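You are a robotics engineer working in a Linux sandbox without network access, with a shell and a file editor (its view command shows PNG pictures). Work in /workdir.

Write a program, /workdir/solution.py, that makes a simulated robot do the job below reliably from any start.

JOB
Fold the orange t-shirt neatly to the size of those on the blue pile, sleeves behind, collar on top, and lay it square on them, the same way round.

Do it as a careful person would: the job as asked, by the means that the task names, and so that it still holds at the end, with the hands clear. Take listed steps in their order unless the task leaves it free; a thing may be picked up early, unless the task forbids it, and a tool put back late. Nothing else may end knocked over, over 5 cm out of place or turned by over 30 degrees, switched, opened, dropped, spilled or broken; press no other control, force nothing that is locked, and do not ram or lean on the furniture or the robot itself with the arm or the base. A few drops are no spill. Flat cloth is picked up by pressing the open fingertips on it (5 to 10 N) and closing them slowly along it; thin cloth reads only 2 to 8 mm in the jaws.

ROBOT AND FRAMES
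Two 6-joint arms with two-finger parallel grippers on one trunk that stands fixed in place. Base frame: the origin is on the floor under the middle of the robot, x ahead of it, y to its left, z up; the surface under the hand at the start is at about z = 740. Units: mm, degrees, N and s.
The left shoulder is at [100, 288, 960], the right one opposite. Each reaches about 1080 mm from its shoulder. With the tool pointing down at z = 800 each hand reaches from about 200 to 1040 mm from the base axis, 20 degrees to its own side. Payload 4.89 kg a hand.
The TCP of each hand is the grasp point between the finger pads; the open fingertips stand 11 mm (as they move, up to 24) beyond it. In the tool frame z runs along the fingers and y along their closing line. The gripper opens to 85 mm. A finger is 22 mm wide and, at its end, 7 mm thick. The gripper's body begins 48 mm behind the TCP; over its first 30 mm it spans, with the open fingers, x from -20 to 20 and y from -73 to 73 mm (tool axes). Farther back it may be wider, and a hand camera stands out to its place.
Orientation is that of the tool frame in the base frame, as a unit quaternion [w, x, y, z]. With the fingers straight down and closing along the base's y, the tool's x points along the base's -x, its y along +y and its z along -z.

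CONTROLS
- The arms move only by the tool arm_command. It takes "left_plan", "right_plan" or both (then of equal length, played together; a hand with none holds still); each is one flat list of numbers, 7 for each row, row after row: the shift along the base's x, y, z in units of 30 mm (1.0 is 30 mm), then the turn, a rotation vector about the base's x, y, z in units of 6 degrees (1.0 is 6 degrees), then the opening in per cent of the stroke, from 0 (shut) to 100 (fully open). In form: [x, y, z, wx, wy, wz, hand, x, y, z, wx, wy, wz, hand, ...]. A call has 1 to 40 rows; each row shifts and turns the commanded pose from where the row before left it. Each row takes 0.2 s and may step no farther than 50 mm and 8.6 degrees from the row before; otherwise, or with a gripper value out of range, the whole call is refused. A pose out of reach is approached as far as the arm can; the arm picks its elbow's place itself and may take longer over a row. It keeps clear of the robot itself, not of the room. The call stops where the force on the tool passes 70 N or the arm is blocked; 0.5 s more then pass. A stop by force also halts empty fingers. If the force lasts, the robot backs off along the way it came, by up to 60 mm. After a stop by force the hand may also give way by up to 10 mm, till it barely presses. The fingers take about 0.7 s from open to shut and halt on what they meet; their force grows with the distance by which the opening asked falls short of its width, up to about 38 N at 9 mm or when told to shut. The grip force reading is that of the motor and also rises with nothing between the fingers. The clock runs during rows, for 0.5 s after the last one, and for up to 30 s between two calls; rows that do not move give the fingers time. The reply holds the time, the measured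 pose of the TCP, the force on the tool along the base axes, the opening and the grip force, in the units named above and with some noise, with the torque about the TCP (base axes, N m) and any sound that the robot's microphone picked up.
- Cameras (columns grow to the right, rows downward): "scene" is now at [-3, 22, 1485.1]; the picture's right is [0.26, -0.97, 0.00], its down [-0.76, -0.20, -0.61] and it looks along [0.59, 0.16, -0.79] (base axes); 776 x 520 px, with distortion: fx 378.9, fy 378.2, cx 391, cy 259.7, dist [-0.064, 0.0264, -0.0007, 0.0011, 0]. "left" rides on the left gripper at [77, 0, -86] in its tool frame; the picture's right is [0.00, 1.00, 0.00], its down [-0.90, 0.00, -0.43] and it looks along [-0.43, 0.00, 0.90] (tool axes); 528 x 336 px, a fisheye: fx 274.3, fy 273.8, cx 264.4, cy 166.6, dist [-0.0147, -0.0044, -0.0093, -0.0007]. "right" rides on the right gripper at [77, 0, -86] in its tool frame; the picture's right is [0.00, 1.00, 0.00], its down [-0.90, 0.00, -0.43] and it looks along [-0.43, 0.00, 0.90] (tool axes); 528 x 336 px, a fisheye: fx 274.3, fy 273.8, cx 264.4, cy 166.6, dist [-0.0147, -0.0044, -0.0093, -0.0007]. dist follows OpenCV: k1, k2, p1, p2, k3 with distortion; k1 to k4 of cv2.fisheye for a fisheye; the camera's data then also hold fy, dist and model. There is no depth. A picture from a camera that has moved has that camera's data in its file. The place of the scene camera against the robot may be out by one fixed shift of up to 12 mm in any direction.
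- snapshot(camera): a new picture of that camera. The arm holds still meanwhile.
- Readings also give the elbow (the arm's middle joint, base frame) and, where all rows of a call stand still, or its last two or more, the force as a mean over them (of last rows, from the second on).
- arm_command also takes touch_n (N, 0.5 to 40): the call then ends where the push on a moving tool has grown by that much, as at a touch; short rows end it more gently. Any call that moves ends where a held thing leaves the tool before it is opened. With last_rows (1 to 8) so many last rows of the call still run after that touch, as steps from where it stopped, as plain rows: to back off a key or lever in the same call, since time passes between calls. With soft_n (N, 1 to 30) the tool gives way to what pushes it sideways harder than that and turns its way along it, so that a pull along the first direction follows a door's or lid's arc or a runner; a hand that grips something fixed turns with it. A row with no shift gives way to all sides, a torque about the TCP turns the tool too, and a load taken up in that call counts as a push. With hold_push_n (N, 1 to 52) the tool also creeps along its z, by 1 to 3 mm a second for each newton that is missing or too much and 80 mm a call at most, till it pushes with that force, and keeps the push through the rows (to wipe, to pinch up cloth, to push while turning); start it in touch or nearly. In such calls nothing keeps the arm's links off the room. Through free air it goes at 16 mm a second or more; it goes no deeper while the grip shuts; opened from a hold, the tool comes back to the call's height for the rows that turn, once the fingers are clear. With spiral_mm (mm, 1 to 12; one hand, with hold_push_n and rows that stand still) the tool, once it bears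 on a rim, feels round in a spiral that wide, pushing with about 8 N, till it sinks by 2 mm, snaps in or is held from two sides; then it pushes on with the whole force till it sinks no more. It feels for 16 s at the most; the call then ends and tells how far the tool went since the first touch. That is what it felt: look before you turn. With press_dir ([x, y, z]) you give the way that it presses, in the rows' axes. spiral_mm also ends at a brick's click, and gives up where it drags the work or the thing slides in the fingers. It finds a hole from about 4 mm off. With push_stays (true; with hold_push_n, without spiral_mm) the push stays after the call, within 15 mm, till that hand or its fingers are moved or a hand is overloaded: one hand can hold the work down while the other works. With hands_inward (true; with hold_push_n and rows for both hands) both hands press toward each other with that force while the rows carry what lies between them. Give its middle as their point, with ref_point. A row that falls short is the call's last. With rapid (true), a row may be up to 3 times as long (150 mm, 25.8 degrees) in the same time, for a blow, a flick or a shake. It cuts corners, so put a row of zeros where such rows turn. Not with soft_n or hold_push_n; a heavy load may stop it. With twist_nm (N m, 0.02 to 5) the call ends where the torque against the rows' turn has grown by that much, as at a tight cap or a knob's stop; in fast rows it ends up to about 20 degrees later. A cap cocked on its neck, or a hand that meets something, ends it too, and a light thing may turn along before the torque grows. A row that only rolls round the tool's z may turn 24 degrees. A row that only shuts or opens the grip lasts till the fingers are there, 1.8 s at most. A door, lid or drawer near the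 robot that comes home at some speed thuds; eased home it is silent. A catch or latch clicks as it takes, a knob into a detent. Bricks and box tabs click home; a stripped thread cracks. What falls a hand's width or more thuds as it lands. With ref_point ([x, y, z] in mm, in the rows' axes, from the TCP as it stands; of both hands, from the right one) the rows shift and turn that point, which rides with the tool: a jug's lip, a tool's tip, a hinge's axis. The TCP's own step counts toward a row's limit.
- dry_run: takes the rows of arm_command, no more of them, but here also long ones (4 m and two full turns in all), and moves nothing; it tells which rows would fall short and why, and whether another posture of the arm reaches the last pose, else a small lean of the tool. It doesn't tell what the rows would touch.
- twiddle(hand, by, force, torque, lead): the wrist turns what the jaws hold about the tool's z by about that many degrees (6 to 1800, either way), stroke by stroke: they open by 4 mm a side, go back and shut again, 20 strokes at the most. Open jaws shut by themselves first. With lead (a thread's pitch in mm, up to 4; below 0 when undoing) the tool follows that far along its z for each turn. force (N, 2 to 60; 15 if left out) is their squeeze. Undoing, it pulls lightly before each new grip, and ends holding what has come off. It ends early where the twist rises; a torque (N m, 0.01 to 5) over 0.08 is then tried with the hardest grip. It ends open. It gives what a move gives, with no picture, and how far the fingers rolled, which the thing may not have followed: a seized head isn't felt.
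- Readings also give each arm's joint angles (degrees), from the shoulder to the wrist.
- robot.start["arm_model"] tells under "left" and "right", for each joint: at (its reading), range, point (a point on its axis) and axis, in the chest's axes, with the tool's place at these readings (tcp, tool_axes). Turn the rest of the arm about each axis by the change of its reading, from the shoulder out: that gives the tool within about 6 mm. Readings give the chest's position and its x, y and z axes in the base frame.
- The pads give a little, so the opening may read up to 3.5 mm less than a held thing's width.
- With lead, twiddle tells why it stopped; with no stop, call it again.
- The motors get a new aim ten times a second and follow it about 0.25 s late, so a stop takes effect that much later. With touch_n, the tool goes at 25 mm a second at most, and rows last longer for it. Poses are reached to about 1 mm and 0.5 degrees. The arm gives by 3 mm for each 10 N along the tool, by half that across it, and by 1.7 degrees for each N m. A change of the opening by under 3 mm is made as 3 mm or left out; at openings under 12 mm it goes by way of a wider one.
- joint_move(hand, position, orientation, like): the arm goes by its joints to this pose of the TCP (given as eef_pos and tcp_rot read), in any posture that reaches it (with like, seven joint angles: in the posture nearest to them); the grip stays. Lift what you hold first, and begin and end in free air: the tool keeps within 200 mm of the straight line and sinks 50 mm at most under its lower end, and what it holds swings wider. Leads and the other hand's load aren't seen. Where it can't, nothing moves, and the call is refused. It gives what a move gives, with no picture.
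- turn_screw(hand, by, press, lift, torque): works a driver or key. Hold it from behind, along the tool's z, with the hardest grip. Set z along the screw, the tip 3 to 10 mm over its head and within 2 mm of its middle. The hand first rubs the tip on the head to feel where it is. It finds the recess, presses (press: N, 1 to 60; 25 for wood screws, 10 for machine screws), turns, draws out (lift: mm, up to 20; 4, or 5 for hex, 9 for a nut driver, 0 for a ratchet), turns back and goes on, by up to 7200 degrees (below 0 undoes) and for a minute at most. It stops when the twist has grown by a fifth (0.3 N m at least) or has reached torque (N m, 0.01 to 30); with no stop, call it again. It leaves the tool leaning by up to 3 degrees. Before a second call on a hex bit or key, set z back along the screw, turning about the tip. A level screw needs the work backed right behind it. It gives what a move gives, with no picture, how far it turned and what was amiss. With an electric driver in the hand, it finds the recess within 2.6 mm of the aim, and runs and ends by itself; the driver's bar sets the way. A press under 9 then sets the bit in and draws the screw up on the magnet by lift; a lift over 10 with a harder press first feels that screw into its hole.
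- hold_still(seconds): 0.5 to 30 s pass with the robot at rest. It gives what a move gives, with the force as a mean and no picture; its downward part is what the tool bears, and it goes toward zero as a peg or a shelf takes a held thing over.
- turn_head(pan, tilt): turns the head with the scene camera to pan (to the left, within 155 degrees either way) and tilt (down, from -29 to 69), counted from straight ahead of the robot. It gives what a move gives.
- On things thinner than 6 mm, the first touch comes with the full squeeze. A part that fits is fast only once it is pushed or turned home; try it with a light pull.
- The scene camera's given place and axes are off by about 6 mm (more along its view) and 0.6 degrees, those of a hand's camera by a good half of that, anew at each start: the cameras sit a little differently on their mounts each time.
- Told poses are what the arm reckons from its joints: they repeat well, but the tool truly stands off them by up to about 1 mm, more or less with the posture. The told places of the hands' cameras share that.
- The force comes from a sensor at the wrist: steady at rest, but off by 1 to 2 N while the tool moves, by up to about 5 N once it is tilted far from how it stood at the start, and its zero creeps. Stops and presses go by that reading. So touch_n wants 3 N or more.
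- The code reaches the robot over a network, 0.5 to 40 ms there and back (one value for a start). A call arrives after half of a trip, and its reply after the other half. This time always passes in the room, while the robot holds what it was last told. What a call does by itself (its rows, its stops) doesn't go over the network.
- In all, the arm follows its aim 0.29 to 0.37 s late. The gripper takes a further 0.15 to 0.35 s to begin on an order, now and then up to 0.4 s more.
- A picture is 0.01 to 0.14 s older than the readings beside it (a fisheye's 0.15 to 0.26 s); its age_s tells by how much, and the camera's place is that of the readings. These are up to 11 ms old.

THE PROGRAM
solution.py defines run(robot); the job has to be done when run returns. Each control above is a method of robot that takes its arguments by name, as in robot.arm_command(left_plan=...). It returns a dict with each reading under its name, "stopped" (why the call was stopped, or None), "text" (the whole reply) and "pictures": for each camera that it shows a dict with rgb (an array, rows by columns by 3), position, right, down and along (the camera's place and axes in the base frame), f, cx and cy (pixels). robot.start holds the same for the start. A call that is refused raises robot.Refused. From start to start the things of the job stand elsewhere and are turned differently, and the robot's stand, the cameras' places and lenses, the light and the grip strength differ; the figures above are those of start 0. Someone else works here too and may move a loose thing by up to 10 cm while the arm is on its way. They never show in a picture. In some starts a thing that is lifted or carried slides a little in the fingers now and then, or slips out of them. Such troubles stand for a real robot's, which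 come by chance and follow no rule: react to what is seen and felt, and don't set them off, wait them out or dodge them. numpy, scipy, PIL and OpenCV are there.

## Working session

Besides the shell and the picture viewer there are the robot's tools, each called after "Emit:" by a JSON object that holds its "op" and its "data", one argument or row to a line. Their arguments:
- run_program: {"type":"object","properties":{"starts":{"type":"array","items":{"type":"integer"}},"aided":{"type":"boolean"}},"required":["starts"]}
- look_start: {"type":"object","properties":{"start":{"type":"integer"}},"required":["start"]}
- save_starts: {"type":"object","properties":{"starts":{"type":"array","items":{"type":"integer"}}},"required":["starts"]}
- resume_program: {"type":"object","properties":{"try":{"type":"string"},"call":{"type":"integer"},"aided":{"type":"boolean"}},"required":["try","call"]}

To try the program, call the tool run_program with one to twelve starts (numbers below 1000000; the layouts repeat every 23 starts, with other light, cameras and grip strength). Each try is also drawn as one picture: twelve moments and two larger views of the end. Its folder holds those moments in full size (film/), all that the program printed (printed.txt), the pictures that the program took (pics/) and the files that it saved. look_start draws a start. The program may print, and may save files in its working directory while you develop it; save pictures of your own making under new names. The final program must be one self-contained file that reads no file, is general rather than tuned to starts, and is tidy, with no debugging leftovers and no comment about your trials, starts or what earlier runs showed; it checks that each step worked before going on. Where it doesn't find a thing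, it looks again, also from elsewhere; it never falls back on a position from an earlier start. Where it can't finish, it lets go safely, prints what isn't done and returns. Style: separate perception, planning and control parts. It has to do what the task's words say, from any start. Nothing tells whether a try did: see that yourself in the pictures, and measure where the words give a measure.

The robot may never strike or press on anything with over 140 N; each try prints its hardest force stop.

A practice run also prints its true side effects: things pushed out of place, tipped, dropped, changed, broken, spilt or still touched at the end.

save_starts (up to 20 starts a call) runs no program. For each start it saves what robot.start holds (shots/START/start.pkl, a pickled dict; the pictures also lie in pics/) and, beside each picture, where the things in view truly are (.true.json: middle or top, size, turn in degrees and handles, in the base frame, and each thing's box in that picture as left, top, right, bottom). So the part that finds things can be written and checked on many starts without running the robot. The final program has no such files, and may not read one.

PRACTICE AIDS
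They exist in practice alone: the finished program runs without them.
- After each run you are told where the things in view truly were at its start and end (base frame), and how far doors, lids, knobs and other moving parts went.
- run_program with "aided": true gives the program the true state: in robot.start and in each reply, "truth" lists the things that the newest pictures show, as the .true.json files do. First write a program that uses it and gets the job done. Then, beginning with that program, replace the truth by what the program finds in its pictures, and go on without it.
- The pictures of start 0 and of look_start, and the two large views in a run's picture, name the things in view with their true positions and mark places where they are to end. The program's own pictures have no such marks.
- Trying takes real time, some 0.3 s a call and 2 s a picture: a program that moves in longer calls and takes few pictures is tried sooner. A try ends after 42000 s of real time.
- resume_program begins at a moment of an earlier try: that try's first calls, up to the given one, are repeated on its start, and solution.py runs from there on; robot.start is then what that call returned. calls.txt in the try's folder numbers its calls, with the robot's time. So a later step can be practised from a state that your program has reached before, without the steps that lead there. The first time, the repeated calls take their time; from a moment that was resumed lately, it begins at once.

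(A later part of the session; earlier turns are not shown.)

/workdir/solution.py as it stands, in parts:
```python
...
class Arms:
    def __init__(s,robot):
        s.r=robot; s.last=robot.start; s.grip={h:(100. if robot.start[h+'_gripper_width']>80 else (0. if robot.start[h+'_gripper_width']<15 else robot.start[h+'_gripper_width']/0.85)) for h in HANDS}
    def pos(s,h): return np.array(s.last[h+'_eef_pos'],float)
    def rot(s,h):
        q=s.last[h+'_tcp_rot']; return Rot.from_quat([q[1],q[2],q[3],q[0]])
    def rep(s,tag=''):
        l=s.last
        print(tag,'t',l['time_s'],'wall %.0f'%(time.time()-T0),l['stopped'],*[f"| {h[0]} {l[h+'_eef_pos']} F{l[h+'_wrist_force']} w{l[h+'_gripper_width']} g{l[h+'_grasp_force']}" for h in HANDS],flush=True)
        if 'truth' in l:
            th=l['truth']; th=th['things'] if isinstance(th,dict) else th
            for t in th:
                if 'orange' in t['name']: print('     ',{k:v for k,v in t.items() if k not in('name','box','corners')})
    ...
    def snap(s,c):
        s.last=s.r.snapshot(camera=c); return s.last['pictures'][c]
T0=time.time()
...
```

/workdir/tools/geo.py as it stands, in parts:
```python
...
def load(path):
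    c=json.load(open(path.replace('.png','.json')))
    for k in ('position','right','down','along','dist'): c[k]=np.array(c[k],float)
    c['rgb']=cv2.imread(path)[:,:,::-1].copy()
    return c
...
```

View /workdir/runs/003_start0/film.png

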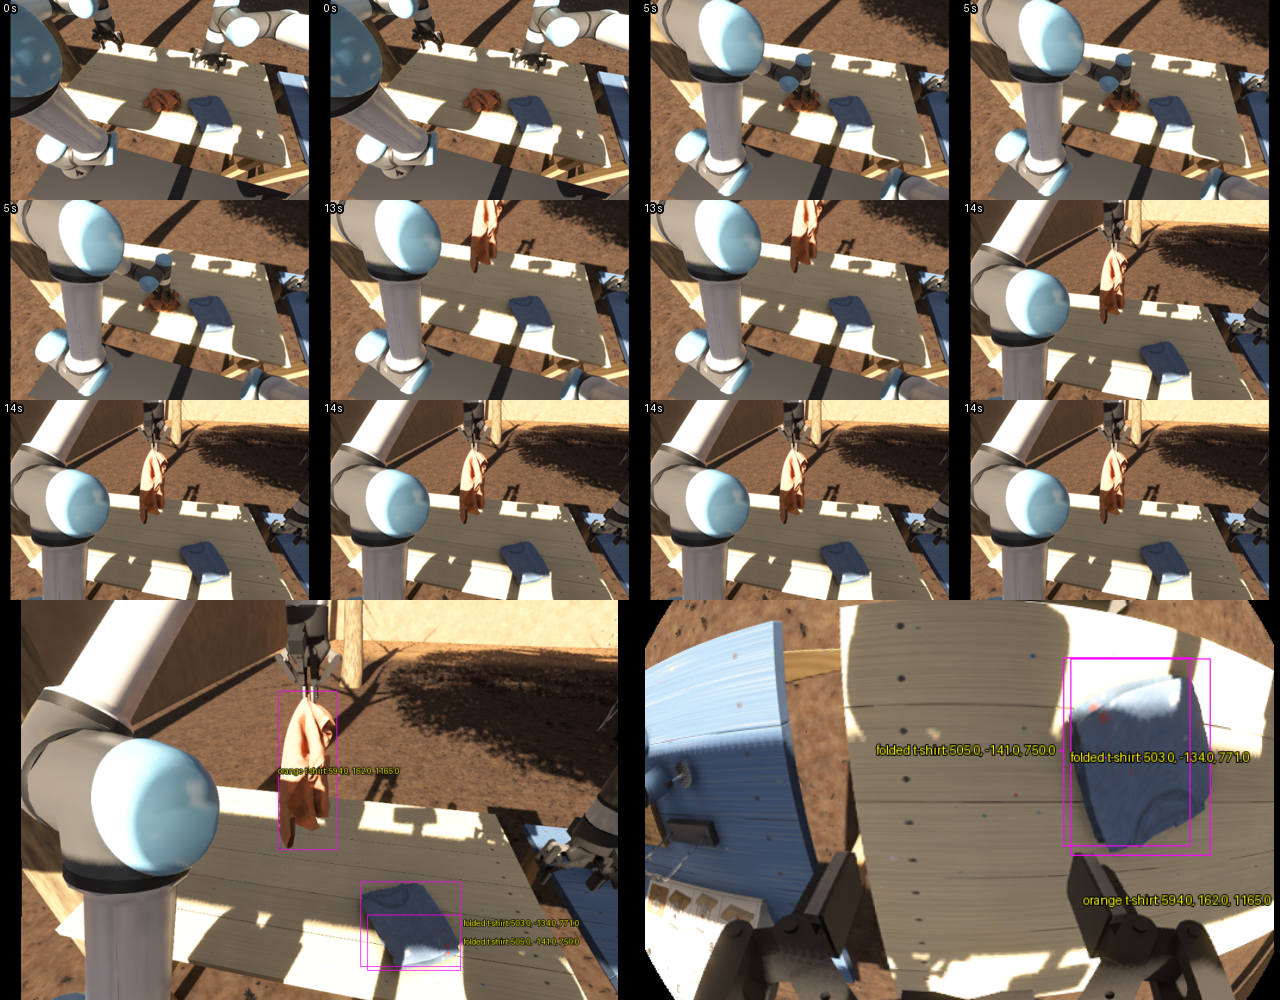

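```bash
cd /workdir; for i in $(seq 0 24); do echo $i $(stat -c %y shots/$i/start.pkl | cut -c12-19); done | column -c 120; python3 - <<'EOF'
import cv2
i=cv2.imread('runs/003_start0/pics/009_scene.png')[0:360,280:520]
cv2.imwrite('view/a.png',cv2.resize(i,None,fx=2.5,fy=2.5,interpolation=cv2.INTER_CUBIC))
EOF
```

```text
bash: column: command not found
```

View /workdir/view/a.png

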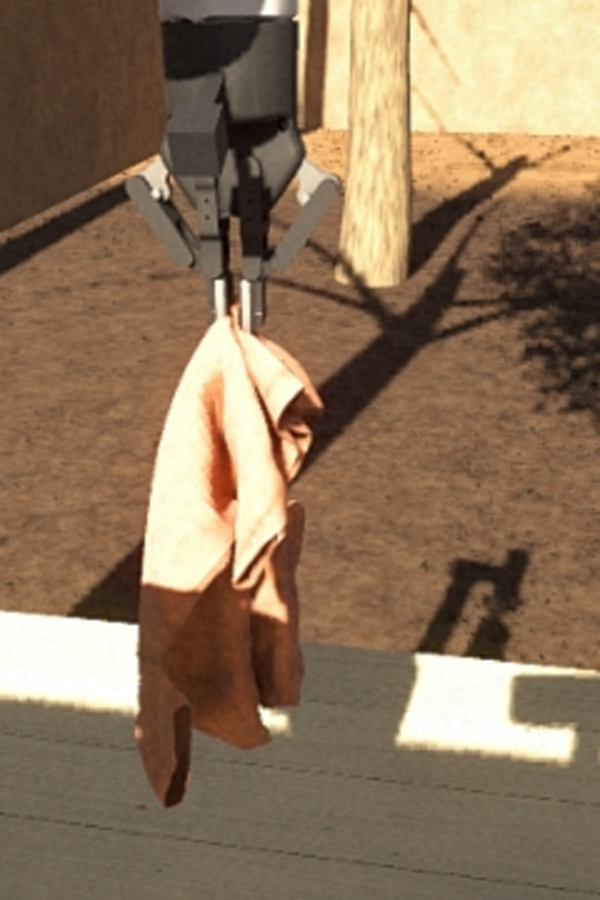

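```bash
cd /workdir; for i in $(seq 0 24); do echo -n "$i $(stat -c %y shots/$i/start.pkl | cut -c12-19); "; done
```

```text
0 00:58:28; 1 00:58:30; 2 01:01:54; 3 01:01:55; 4 01:05:12; 5 01:05:20; 6 01:08:28; 7 01:08:39; 8 01:11:44; 9 01:11:58; 10 01:15:07; 11 01:15:21; 12 01:24:35; 13 01:24:32; 14 01:27:43; 15 01:27:51; 16 01:30:56; 17 01:31:03; 18 01:34:10; 19 01:34:17; 20 01:37:21; 21 01:37:35; 22 01:40:34; 23 01:40:56; 24 01:43:52; 
```

```bash
cd /workdir; cat > src/exp_base.py <<'EOF'
import numpy as np, cv2, time, os, sys, pickle
from scipy.spatial.transform import Rotation as Rot, Slerp
HANDS=('left','right'); SIDE={'left':1,'right':-1}
TZ=740.; TIP=23.
T0=time.time()
def unit(v):
    v=np.asarray(v,float); return v/max(np.linalg.norm(v),1e-9)
def heading(a): return np.array([np.cos(np.radians(a)),np.sin(np.radians(a))])
def angle(v): return float(np.degrees(np.arctan2(v[1],v[0])))
def wrap(a): return (a+180)%360-180
def P(xy,z): return np.array([xy[0],xy[1],z],float)
def down(yaw=0.,lean=(0,0)):
    """fingers down; yaw 0: closing along y, camera toward the robot; lean: fingers point that way, degrees"""
    return Rot.from_rotvec([lean[1],-lean[0],0],degrees=True)*Rot.from_euler('z',yaw,degrees=True)*Rot.from_quat([0,1,0,0])
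def ik(h,tip,R):
    s=SIDE[h]; M=R.as_matrix(); a=M[:,2]
    W=tip-(242+TIP)*a-np.array([60,420*s,960.])
    rho=np.hypot(W[0],W[1]); phi=np.arctan2(W[1],W[0])+s*np.arcsin(min(134/rho,1))
    u=np.array([np.cos(phi),np.sin(phi),0]); n=np.array([-u[1],u[0],0])
    e=np.cross(a,n); sin5=np.linalg.norm(e); e/=sin5
    V=W-100*e; d=np.hypot(V@u,V[2])
    q6=np.degrees(np.arctan2(-e@M[:,1],-e@M[:,0]))
    return dict(d=d,q6=q6,sin5=sin5,vz=V[2]+960,u=u,rho=rho)
def air_pose(h,tip,yaw,dmax=780):
    r=unit(np.array(tip[:2])-[60,420*SIDE[h]])
    r=heading(angle(r)+SIDE[h]*10)
    for t in range(0,100,3):
        R=down(yaw,r*t)
        if ik(h,np.array(tip,float),R)['d']<dmax: break
    return R
def pinch_pose(h,tip,yaw,dmax=795):
    for t in range(0,46,3):
        for sg in (1,-1):
            R=down(yaw,heading(yaw)*t*sg)
            if ik(h,np.array(tip,float),R)['d']<dmax: return R
    return air_pose(h,tip,yaw)
def best_yaw(h,xy,closing):
    rad=angle(np.array(xy[:2])-[60,420*SIDE[h]])+SIDE[h]*12
    y=closing+90
    return rad+(y-rad+90)%180-90
def project(c,Pt):
    Pt=np.asarray(Pt,float); d=Pt-c['position']
    x=d@c['right']; y=d@c['down']; z=d@c['along']; k=c['dist']
    if c['model']=='fisheye':
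        r=np.hypot(x,y); th=np.arctan2(r,z); t2=th*th
        s=th*(1+t2*(k[0]+t2*(k[1]+t2*(k[2]+t2*k[3]))))/np.maximum(r,1e-9); u=x*s; v=y*s; ok=th<1.0
    else:
        zz=np.maximum(z,1e-6); a=x/zz; b=y/zz; r2=a*a+b*b; g=1+r2*(k[0]+r2*(k[1]+r2*k[4]))
        u=a*g+2*k[2]*a*b+k[3]*(r2+2*a*a); v=b*g+k[2]*(r2+2*b*b)+2*k[3]*a*b; ok=(z>0)&(r2<3)
    uv=np.stack([u*c['f']+c['cx'],v*c['fy']+c['cy']],-1); uv[~ok]=-1000
    return uv
def orange_points(c,box,z=748,res=3.):
    X,Y=np.meshgrid(np.arange(box[0],box[1],res),np.arange(box[2],box[3],res),indexing='ij')
    uv=project(c,np.stack([X,Y,np.full_like(X,z)],-1)).astype(np.float32)
    im=cv2.GaussianBlur(cv2.remap(c['rgb'],uv[...,0],uv[...,1],cv2.INTER_LINEAR).astype(np.float32),(0,0),0.8)
    r,g,b=im[...,0],im[...,1],im[...,2]
    m=(((r-g)/(r+15)>0.2)|((r>235)&(r-g>22))).astype(np.uint8)
    m=cv2.morphologyEx(m,cv2.MORPH_OPEN,np.ones((3,3),np.uint8))
    n,lab,st,_=cv2.connectedComponentsWithStats(m)
    if n<2: return np.zeros((0,2))
    keep=[i for i in range(1,n) if st[i,4]>0.15*st[1:,4].max()]
    m=np.isin(lab,keep)
    return np.stack([X[m],Y[m]],-1)
class Arms:
    def __init__(s,robot):
        s.r=robot; s.last=robot.start; s.n=0; s.log=[]
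        s.grip={h:(100. if robot.start[h+'_gripper_width']>80 else (0. if robot.start[h+'_gripper_width']<15 else robot.start[h+'_gripper_width']/0.85)) for h in HANDS}
        s.truth=robot.start.get('truth')
    def rot(s,h):
        q=s.last[h+'_tcp_rot']; return Rot.from_quat([q[1],q[2],q[3],q[0]])
    def tip(s,h): return np.array(s.last[h+'_eef_pos'],float)+TIP*s.rot(h).apply([0,0,1])
    def force(s,h): return np.array(s.last[h+'_wrist_force'],float)
    def shirt(s):
        th=s.truth; th=th['things'] if isinstance(th,dict) else th
        for t in th or []:
            if 'orange' in t['name']: s._sh=t
        return s._sh
    def rep(s,tag=''):
        l=s.last
        print(f"#{s.n} {tag} t{l['time_s']} W{time.time()-T0:.0f}",(l['stopped'] or '')[:70],*[f"| {h[0]} {s.tip(h).round().astype(int).tolist()} F{l[h+'_wrist_force']} w{l[h+'_gripper_width']}" for h in HANDS],flush=True)
    def rept(s):
        if s.truth:
            t=s.shirt(); print('     truth',np.array(t['own_corners']).astype(int).tolist(),'neck',t['neck'],'open',t['lies_open'],'top',t['top_z'],{k:v for k,v in t.items() if k not in('name','box','corners','own_corners','neck','lies_open','top_z','centre')},flush=True)
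    def move(s,tag='',step=45.,turn=8.,wait=0,**kw):
        ways={h:kw.pop(h) for h in HANDS if h in kw}
        ways={h:(w if isinstance(w,list) else [w]) for h,w in ways.items()}
        cur={h:(s.tip(h),s.rot(h),s.grip[h]) for h in ways}
        rows={h:[] for h in ways}
        if step>48 or turn>8.5: kw['rapid']=True
        for k in range(max(len(w) for w in ways.values())):
            d={}
            for h,w in ways.items():
                p,r,g=(tuple(w[k])+(None,None))[:3] if k<len(w) else (None,None,None)
                p=cur[h][0] if p is None else np.array(p,float); r=cur[h][1] if r is None else r; g=cur[h][2] if g is None else g
                d[h]=(cur[h][0],cur[h][1],p-cur[h][0],(r*cur[h][1].inv()).as_rotvec(degrees=True),g); cur[h]=(p,r,g)
            n=int(max(1,*[np.ceil(max(np.linalg.norm(a)/step,np.linalg.norm(b)/turn)) for _,_,a,b,_ in d.values()]))
            for h,(p0,r0,a,b,g) in d.items():
                tcp=[p0+a*i/n-TIP*(Rot.from_rotvec(b*i/n,degrees=True)*r0).apply([0,0,1]) for i in range(n+1)]
                rows[h]+=[[*((tcp[i+1]-tcp[i])/30),*(b/n/6),g] for i in range(n)]
        for h in ways: rows[h]+=[[0]*6+[cur[h][2]]]*wait
        return s.rows(rows,tag,**kw)
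    def rows(s,rows,tag='',**kw):
        n=len(next(iter(rows.values())))
        for i in range(0,n,40):
            s.take(s.r.arm_command(**{h+'_plan':[float(v) for r in rr[i:i+40] for v in r] for h,rr in rows.items()},**kw),f'{tag}({n})')
            if s.last['stopped']: break
        for h in rows: s.grip[h]=rows[h][-1][6]
        return s.last
    def take(s,reply,tag):
        s.n+=1; s.last=reply; s.truth=reply.get('truth',s.truth); s.rep(tag)
        s.log.append({k:v for k,v in reply.items() if k!='pictures'})
    def snap(s,c):
        r=s.r.snapshot(camera=c); s.n+=1; s.truth=r.get('truth',s.truth); s.log.append(dict(snap=c,truth=r.get('truth')))
        pickle.dump(s.log,open('log.pkl','wb'))
        return r['pictures'][c]
EOF
cat > src/e2.py <<'EOF'
def pinch(A,pts,opening=50,force=7):
    """pts: hand->(xy,closing angle)"""
    R={}
    for h,(xy,cl) in pts.items(): R[h]=pinch_pose(h,P(xy,TZ),best_yaw(h,xy,cl))
    A.move('over',step=110,turn=22,**{h:[(P(pts[h][0],TZ+130),R[h],opening),(None,)] for h in pts})
    for h in pts: A.snap(h)
    A.move('down',**{h:(P(pts[h][0],TZ+14),R[h]) for h in pts})
    rows={h:[[0]*6+[opening]]*2+[[0]*6+[0]] for h in pts}
    A.rows(rows,'pinch',hold_push_n=force)
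    for h in pts: A.snap(h)
    return {h:best_yaw(h,*pts[h]) for h in pts}
def look(A,c):
    A.move('look',step=110,turn=22,left=[(P((c[0]+30,max(c[1]+170,60)),1130),down(0,(-12,0)),100),(None,)],right=[(P((c[0]-60,min(c[1]-170,-60)),1130),down(0,(-12,0)),100),(None,)])
    pics={k:A.snap(k) for k in ('scene','left','right')}; A.rept(); return pics
def release(A,hands):
    A.move('open',**{h:(None,None,45) for h in hands})
    A.move('off',step=100,**{h:(A.tip(h)+[0,0,150],) for h in hands})
def lay1(A,h,yaw,x,y0,y1,H):
    top=P((x,y0),TZ+H)
    A.move('lift',step=70,turn=14,wait=3,**{h:[(A.tip(h)+[0,0,250],),(top,air_pose(h,top,yaw))]})
    A.snap('scene'); A.rept()
    c=np.array(A.shirt()['own_corners']); L=A.tip(h)[2]-c[:,2].min()
    way=[]
    for f,z in ((0.08,L-20),(0.7,0.25*L),(1,25)):
        p=P((x,y0+(y1-y0)*f),TZ+z); way.append((p,air_pose(h,p,yaw)))
    A.move('lay',step=48,**{h:way})
def tip_of(pts,d):
    s=pts@d; near=pts[s>s.max()-45]; end=pts[s>s.max()-10].mean(0); ax=unit(end-near.mean(0))
    return end-24*ax,angle(ax)+90
def lay2(A,yc,x0,x1,guess):
    yaws={}
    for h in HANDS:
        y=angle(-A.rot(h).apply([1,0,0])[:2]); yaws[h]=y
    turn=wrap(90-angle(A.tip('left')-A.tip('right')))
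    for h in HANDS: yaws[h]=float(np.clip(yaws[h]+turn,-130,130))
    def both(x,z,d): return {h:(p:=P((x,yc+SIDE[h]*d/2),TZ+z),air_pose(h,p,yaws[h])) for h in HANDS}
    d=min(np.linalg.norm(A.tip('left')-A.tip('right')),guess); d=max(d,220)
    up={h:(A.tip(h)+[0,0,200],) for h in HANDS}
    b=both(x0+60,600,d)
    A.move('lift2',step=70,turn=14,wait=1,**{h:[up[h],b[h]] for h in HANDS}); A.snap('scene'); A.rept()
    for i in range(14):
        T=(A.force('right')[1]-A.force('left')[1])/2
        if T>2.0 or min(A.last[h+'_gripper_width'] for h in HANDS)<0.6: break
        d+=50 if T<0.8 else 25
        A.move('stretch',**both(x0+60,600,d))
    print('   held distance',d,'T',T); A.snap('scene'); A.rept()
    t=A.shirt(); L=max(250,TZ+600-min(np.array(t['own_corners'])[:,2].min(),t['neck'][2]))
    x1=min(x1,x0+L+120)
    way=[both(x0,L+10,d-8),both(x0+0.7*(x1-x0),0.22*L,d-8),both(x1,15,d-8)]
    A.move('lay2',step=48,**{h:[w[h] for w in way] for h in HANDS}); A.snap('scene')
    release(A,HANDS)
    return look(A,((x0+x1)/2+50,yc))
def pair(A,a,b,inset):
    c=np.array(A.shirt()['centre'][:2]); a=np.array(a[:2]); b=np.array(b[:2])
    if a[1]<b[1]: a,b=b,a
    out={}
    for h,p in zip(HANDS,(a,b)):
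        u=unit(c-p); out[h]=(p+inset*u,angle(u)+90)
    if np.linalg.norm(out['left'][0]-out['right'][0])<170:
        print('too close',out); return False
    pinch(A,out); return True
def run(robot):
    A=Arms(robot); A.rep('start'); A.rept()
    c=np.array(A.shirt()['centre'])
    if c[0]>520: box=(315,1090,-190,640); xc=560; ya,yb=-150,520; yc=200; x0,x1=350,900
    else: box=(220,990,-345,535); xc=520; ya,yb=-250,420; yc=90; x0,x1=320,880
    A.take(robot.turn_head(pan=6,tilt=45),'head')
    A.move('above',step=110,turn=22,left=[(P(c,880),down(0),55),(None,)],right=((450,-420,1050),down(0)))
    A.move('down',left=(P(c,770),))
    A.move('shut',left=(None,None,0))
    lay1(A,'left',0,xc,ya,ya+560,560); release(A,['left'])
    pics=look(A,(xc,ya+250))
    pts=orange_points(pics['right'],box); xy,cl=tip_of(pts,np.array([0,-1.])); print('tip',xy,cl)
    A.move('away',step=110,right=((450,-480,1050),down(0)))
    yaw=pinch(A,{'left':(xy,cl)})['left']
    lay1(A,'left',yaw,xc,ya,yb,730)
    A.move('look',step=110,turn=22,right=[(P((xc-20,ya+30),1080),down(0,(-12,0)),100),(None,)])
    A.snap('scene'); pic=A.snap('right'); A.rept()
    pts=orange_points(pic,box); xy,cl=tip_of(pts,np.array([0,-1.])); print('tip',xy,cl)
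    pinch(A,{'right':(xy,cl)})
    lay2(A,yc,x0+100,x1,560)
    t=A.shirt()
    if pair(A,*t['own_corners'][2:],25): lay2(A,yc,x0,x1,450)
    t=A.shirt()
    if pair(A,*t['own_corners'][:2],28): lay2(A,yc,x0,x1,280)
    t=A.shirt(); n=np.array(t['neck']); s=np.array(t['own_corners'][2:])
    if pair(A,*(0.5*(n+s)),8): lay2(A,yc,x0,x1,250)
    A.take(robot.hold_still(seconds=2),'still'); A.snap('scene')
EOF
cat src/exp_base.py src/e2.py > solution.py
cat > tools/mock0.py <<'EOF'
import sys,pickle,json,runpy,numpy as np,os
from scipy.spatial.transform import Rotation as Rot
class Mock:
    class Refused(Exception): pass
    def __init__(s,n,G):
        s.start=pickle.load(open(f'/workdir/shots/{n}/start.pkl','rb')); s.G=G
        s.start['truth']=json.load(open(f'/workdir/shots/{n}/pics/000_scene.true.json'))['things']
        t=s.start['truth'][0]; t['own_corners']=[[400,0,742],[400,380,742],[800,-100,742],[800,500,742]]; t['neck']=[880,200,742]
        s.st=dict(s.start)
    def arm_command(s,left_plan=None,right_plan=None,rapid=False,**kw):
        st=s.st=dict(s.st); worst=''
        for h,pl in (('left',left_plan),('right',right_plan)):
            if pl is None: continue
            rows=np.array(pl).reshape(-1,7); assert len(rows)<=40
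            p=np.array(st[h+'_eef_pos']); q=st[h+'_tcp_rot']; R=Rot.from_quat([*q[1:],q[0]]); k=3 if rapid else 1
            for r in rows:
                assert np.linalg.norm(r[:3])*30<=50*k and np.linalg.norm(r[3:6])*6<=8.6*k,(r,k)
                p=p+r[:3]*30; R=Rot.from_rotvec(r[3:6]*6,degrees=True)*R
                i=s.G['ik'](h,p+23*R.apply([0,0,1]),R)
                if i['d']>812 or abs(i['q6'])>170 or i['sin5']<.3 or i['d']<200: worst+=f" {h} d{i['d']:.0f} q6 {i['q6']:.0f}"
            st[h+'_eef_pos']=p.tolist(); q=R.as_quat(); st[h+'_tcp_rot']=[q[3],*q[:3]]; st[h+'_gripper_width']=max(3,rows[-1,6]*.85)
        T=3. if st['left_eef_pos'][1]-st['right_eef_pos'][1]>380 else 0
        st['left_wrist_force']=[0,-T,0]; st['right_wrist_force']=[0,T,0]
        st['time_s']=round(st['time_s']+len(rows)*.2+.5,1); st['stopped']=worst or None
        if worst: print('!!!',worst)
        st['stopped']=None
        return st
    def turn_head(s,**k): return s.st
    def hold_still(s,**k): return s.st
    def snapshot(s,camera): return dict(pictures=s.start['pictures'],truth=s.start['truth'])
os.chdir('/tmp'); G=runpy.run_path('/workdir/solution.py'); G['run'](Mock(int(sys.argv[1]),G))
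EOF
python3 tools/mock0.py 14 | grep -v truth | cut -c1-130 | grep -B0 -A1 -E '!!!|still|tip|Error'; python3 tools/mock0.py 15 | grep -v truth | cut -c1-130 | grep -A1 -E '!!!|still|tip|Error'
```

```text
tip [567.7797391  -29.64651659] -20.181132164839255
#14 away(4) t14.9 W0  | l [590, 270, 1130] F[0, -3.0, 0] w85.0 | r [450, -480, 1050] F[0, 3.0, 0] w85.0
--
tip [567.7797391  -29.64651659] -20.181132164839255
#26 over(5) t30.2 W0  | l [560, 520, 765] F[0, -3.0, 0] w3 | r [568, -30, 870] F[0, 3.0, 0] w42.5
--
!!!  right d813 q6 -20 right d813 q6 -20
#81 over(5) t73.9 W0  | l [835, 344, 870] F[0, 0, 0] w42.5 | r [832, 50, 870] F[0, 0, 0] w42.5
--
!!!  right d817 q6 -20 right d835 q6 -20
#88 lift2(13) t79.2 W0  | l [410, 325, 1340] F[0, 0, 0] w3 | r [410, 75, 1340] F[0, 0, 0] w3
--
#102 still t88.9 W0  | l [705, 370, 1130] F[0, -3.0, 0] w85.0 | r [615, -60, 1130] F[0, 3.0, 0] w85.0
tip [ 486.49595533 -181.97705058] 17.87772911365765
#14 away(3) t14.3 W0  | l [550, 170, 1130] F[0, -3.0, 0] w85.0 | r [450, -480, 1050] F[0, 3.0, 0] w85.0
--
tip [ 486.49595533 -181.97705058] 17.87772911365765
#26 over(5) t29.2 W0  | l [520, 420, 765] F[0, -3.0, 0] w3 | r [486, -182, 870] F[0, 3.0, 0] w42.5
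--
!!!  right d816 q6 1 right d834 q6 1
#88 lift2(13) t79.0 W0  | l [380, 215, 1340] F[0, 0, 0] w3 | r [380, -35, 1340] F[0, 0, 0] w3
--
#102 still t88.7 W0  | l [680, 260, 1130] F[0, 0, 0] w85.0 | r [590, -80, 1130] F[0, 0, 0] w85.0
```

Emit:
{"op": "run_program", "data": {
  "starts": [14,15],
  "aided": true
}}

```text
start 14: the program ran to its end; ended at 85 s after 63 calls; force stops 0; side effects: none; picture: runs/004_start14/film.png
truly, at the start (base frame, mm): orange t-shirt middle [565.0, 37.0, 770.0], its own corners (two of the hem, then the upper outer ends) [[489.0, 61.0, 742.0], [553.0, 9.0, 745.0], [549.0, -48.0, 741.0], [515.0, 129.0, 741.0]], the middle of its top edge [663.0, 7.0, 749.0], 18% lying open; folded t-shirt middle [588.0, -324.0, 771.0], turned -72.0 degrees; folded t-shirt middle [590.0, -326.0, 750.0], turned -75.0 degrees
truly, at the end (base frame, mm): orange t-shirt middle [725.0, 171.0, 747.0], its own corners (two of the hem, then the upper outer ends) [[927.0, 16.0, 754.0], [875.0, 282.0, 758.0], [578.0, 382.0, 753.0], [660.0, 39.0, 741.0]], the middle of its top edge [508.0, 162.0, 742.0], 74% lying open
188]] neck [532.0, 369.0, 1305.0] open 0.19 top 1362.0 {}
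#35 lay2(18) t53.7 W1361  | l [820, 398, 759] F[-2.9, -2.5, 9.6] w8.0 | r [820, 3, 756] F[0.3, 2.0, 0.1] w4.8
#37 open(1) t56.3 W1456  | l [821, 398, 761] F[0.4, 0.3, 1.9] w38.0 | r [820, 2, 754] F[0.0, -0.4, 0.6] w38.8
#38 off(2) t57.3 W1483  | l [820, 398, 904] F[0.2, 0.1, -0.9] w38.0 | r [821, 3, 904] F[0.2, -0.4, -0.9] w38.8
#39 look(4) t58.9 W1502  | l [715, 370, 1131] F[-0.1, 0.1, 0.6] w85.2 | r [624, -61, 1131] F[0.4, 0.4, -0.1] w85.2
     truth [[823, -22, 749], [611, 123, 751], [832, 399, 741], [670, 287, 745]] neck [816.0, 359.0, 748.0] open 0.39 top 805.0 {}
too close {'left': (array([822.57283159, 375.84555127]), -22.153344737778013), 'right': (array([694.15587349, 280.55843374]), 75.06858282186245)}
#43 over(6) t60.9 W1510  | l [633, 140, 870] F[-0.2, 0.1, 0.2] w42.4 | r [819, 6, 870] F[-0.1, -0.4, 0.3] w43.2
#46 down(3) t62.3 W1523  | l [633, 141, 751] F[-0.5, -0.2, 0.3] w42.4 | r [818, 5, 752] F[0.1, -0.4, 0.5] w43.2
#47 pinch(4) t68.5 W1680  | l [634, 141, 744] F[1.3, -1.7, 5.9] w2.4 | r [819, 6, 745] F[1.5, 1.0, 7.8] w6.4
#50 lift2(13) t71.9 W1760  | l [409, 314, 1337] F[-0.3, -0.6, 0.0] w2.4 | r [408, 85, 1335] F[0.1, -0.4, 0.0] w4.8
     truth [[384, 70, 1339], [390, 320, 1346], [403, 311, 981], [385, 52, 1015]] neck [437.0, 174.0, 911.0] open 0.12 top 1359.0 {}
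#52 stretch(1) t72.8 W1781  | l [409, 337, 1340] F[0.4, -12.2, -0.3] w2.8 | r [411, 64, 1340] F[-0.4, 11.5, -0.6] w4.8
   held distance 279.09917051971405 T 11.85
     truth [[386, 50, 1344], [390, 342, 1349], [411, 354, 984], [424, 21, 1017]] neck [432.0, 181.0, 919.0] open 0.13 top 1363.0 {}
#54 lay2(19) t77.3 W1876  | l [892, 335, 755] F[-0.5, -10.2, 0.4] w2.4 | r [890, 66, 756] F[-0.3, 8.8, -0.2] w4.8
#56 open(1) t79.4 W1917  | l [891, 336, 754] F[-0.5, -0.3, 0.0] w38.4 | r [890, 65, 756] F[0.2, -0.7, -0.3] w38.0
#57 off(2) t80.5 W1931  | l [891, 338, 904] F[-0.4, -0.3, 0.1] w38.4 | r [891, 61, 905] F[-0.2, -0.6, 0.1] w38.0
#58 look(5) t82.3 W1942  | l [702, 371, 1129] F[-0.1, -0.6, 0.2] w85.2 | r [610, -59, 1130] F[-0.3, 0.5, -0.7] w85.2
     truth [[927, 16, 754], [875, 282, 758], [578, 382, 753], [660, 39, 741]] neck [508.0, 162.0, 742.0] open 0.74 top 776.0 {}
too close {'left': (array([549.99507039, 268.11812028]), 60.97213214700516), 'right': (array([591.15541753, 104.07770876]), 116.56505117707799)}
#62 still t85.0 W1950  | l [701, 370, 1130] F[-0.1, -0.5, 0.4] w85.2 | r [610, -59, 1130] F[0.3, 0.2, -0.7] w85.2

start 15: the program ran to its end; ended at 134 s after 106 calls; force stops 0; side effects: none; picture: runs/004_start15/film.png
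truly, at the start (base frame, mm): orange t-shirt middle [472.0, -108.0, 770.0], its own corners (two of the hem, then the upper outer ends) [[391.0, -103.0, 742.0], [466.0, -138.0, 745.0], [476.0, -194.0, 741.0], [400.0, -31.0, 741.0]], the middle of its top edge [573.0, -113.0, 749.0], 18% lying open; folded t-shirt middle [522.0, -469.0, 771.0], turned -96.0 degrees; folded t-shirt middle [519.0, -482.0, 750.0], turned -98.0 degrees
truly, at the end (base frame, mm): orange t-shirt middle [708.0, 101.0, 747.0], its own corners (two of the hem, then the upper outer ends) [[471.0, 260.0, 742.0], [499.0, -67.0, 744.0], [747.0, -69.0, 744.0], [748.0, 277.0, 752.0]], the middle of its top edge [792.0, 117.0, 748.0], 70% lying open
open 0.17 top 1355.0 {}
#76 stretch(1) t98.9 W2018  | l [380, 254, 1339] F[0.0, -7.3, -0.2] w4.8 | r [381, -73, 1339] F[0.0, 7.4, -0.2] w2.0
   held distance 330 T 7.35
     truth [[358, 269, 1347], [344, -61, 1317], [358, -57, 983], [386, 251, 970]] neck [385.0, 83.0, 897.0] open 0.16 top 1356.0 {}
#78 lay2(20) t103.7 W2098  | l [880, 252, 756] F[-0.4, -5.6, -0.6] w4.8 | r [880, -71, 757] F[-0.1, 5.6, 0.7] w2.0
#80 open(1) t105.7 W2132  | l [879, 252, 756] F[0.1, -0.3, -0.3] w38.0 | r [880, -71, 757] F[-0.1, 0.6, 0.9] w38.0
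#81 off(2) t106.8 W2146  | l [881, 253, 905] F[-0.5, 0.0, -0.7] w38.0 | r [880, -73, 907] F[-0.2, -0.1, 0.8] w38.0
#82 look(5) t108.5 W2151  | l [680, 260, 1131] F[0.4, -0.5, -0.1] w85.2 | r [590, -81, 1130] F[1.0, -0.1, 0.4] w85.2
     truth [[863, 278, 764], [840, 11, 774], [595, -163, 744], [572, 334, 747]] neck [475.0, 80.0, 742.0] open 0.78 top 776.0 {}
#86 over(4) t110.1 W2159  | l [530, 203, 870] F[-0.2, -0.4, 0.7] w43.2 | r [541, -36, 870] F[0.6, 0.6, 0.9] w42.0
#89 down(3) t111.4 W2170  | l [530, 202, 751] F[0.3, -0.8, 0.4] w43.2 | r [541, -36, 751] F[-0.3, 0.0, 1.3] w42.0
#90 pinch(4) t117.7 W2323  | l [531, 202, 744] F[-0.3, 0.2, 5.5] w5.2 | r [541, -35, 744] F[-0.8, 0.0, 6.9] w4.4
#93 lift2(11) t120.6 W2388  | l [379, 210, 1338] F[-0.5, 0.0, -0.2] w3.2 | r [379, -30, 1337] F[0.5, 0.4, -0.3] w4.4
     truth [[378, 257, 937], [406, -62, 945], [368, -56, 1216], [346, 268, 1237]] neck [338.0, 92.0, 1323.0] open 0.15 top 1353.0 {}
#95 stretch(1) t121.5 W2407  | l [379, 231, 1340] F[0.3, -8.7, -0.7] w3.2 | r [380, -51, 1340] F[-0.1, 8.1, -0.6] w4.8
   held distance 287.28023248301804 T 8.399999999999999
     truth [[430, 256, 938], [438, -55, 943], [374, -87, 1220], [339, 288, 1240]] neck [344.0, 93.0, 1332.0] open 0.17 top 1356.0 {}
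#97 lay2(20) t126.2 W2516  | l [842, 229, 757] F[0.4, -7.0, 0.6] w3.2 | r [841, -49, 756] F[-0.3, 7.4, 0.4] w4.8
#99 open(1) t128.2 W2566  | l [842, 230, 756] F[0.1, -0.2, -0.2] w38.4 | r [841, -50, 756] F[0.4, 0.2, -0.1] w38.8
#100 off(2) t129.3 W2588  | l [842, 232, 905] F[-0.5, 0.1, -0.1] w38.4 | r [842, -52, 905] F[-0.1, -0.1, -0.7] w38.8
#101 look(5) t131.1 W2593  | l [661, 260, 1130] F[0.3, 0.2, -0.4] w85.2 | r [571, -80, 1130] F[0.0, -0.1, -0.5] w85.2
     truth [[471, 260, 742], [499, -67, 744], [747, -69, 744], [748, 277, 752]] neck [792.0, 117.0, 748.0] open 0.7 top 776.0 {}
#105 still t133.7 W2603  | l [661, 260, 1130] F[0.7, -0.1, -0.2] w85.2 | r [571, -80, 1130] F[-0.3, 0.1, -0.4] w85.2
```

```bash
tail -4 /tmp/load.txt
```

```text
02:42:12
0.01 0.00 0.00 2/132 1579
02:43:12
0.00 0.00 0.00 2/132 1583
```

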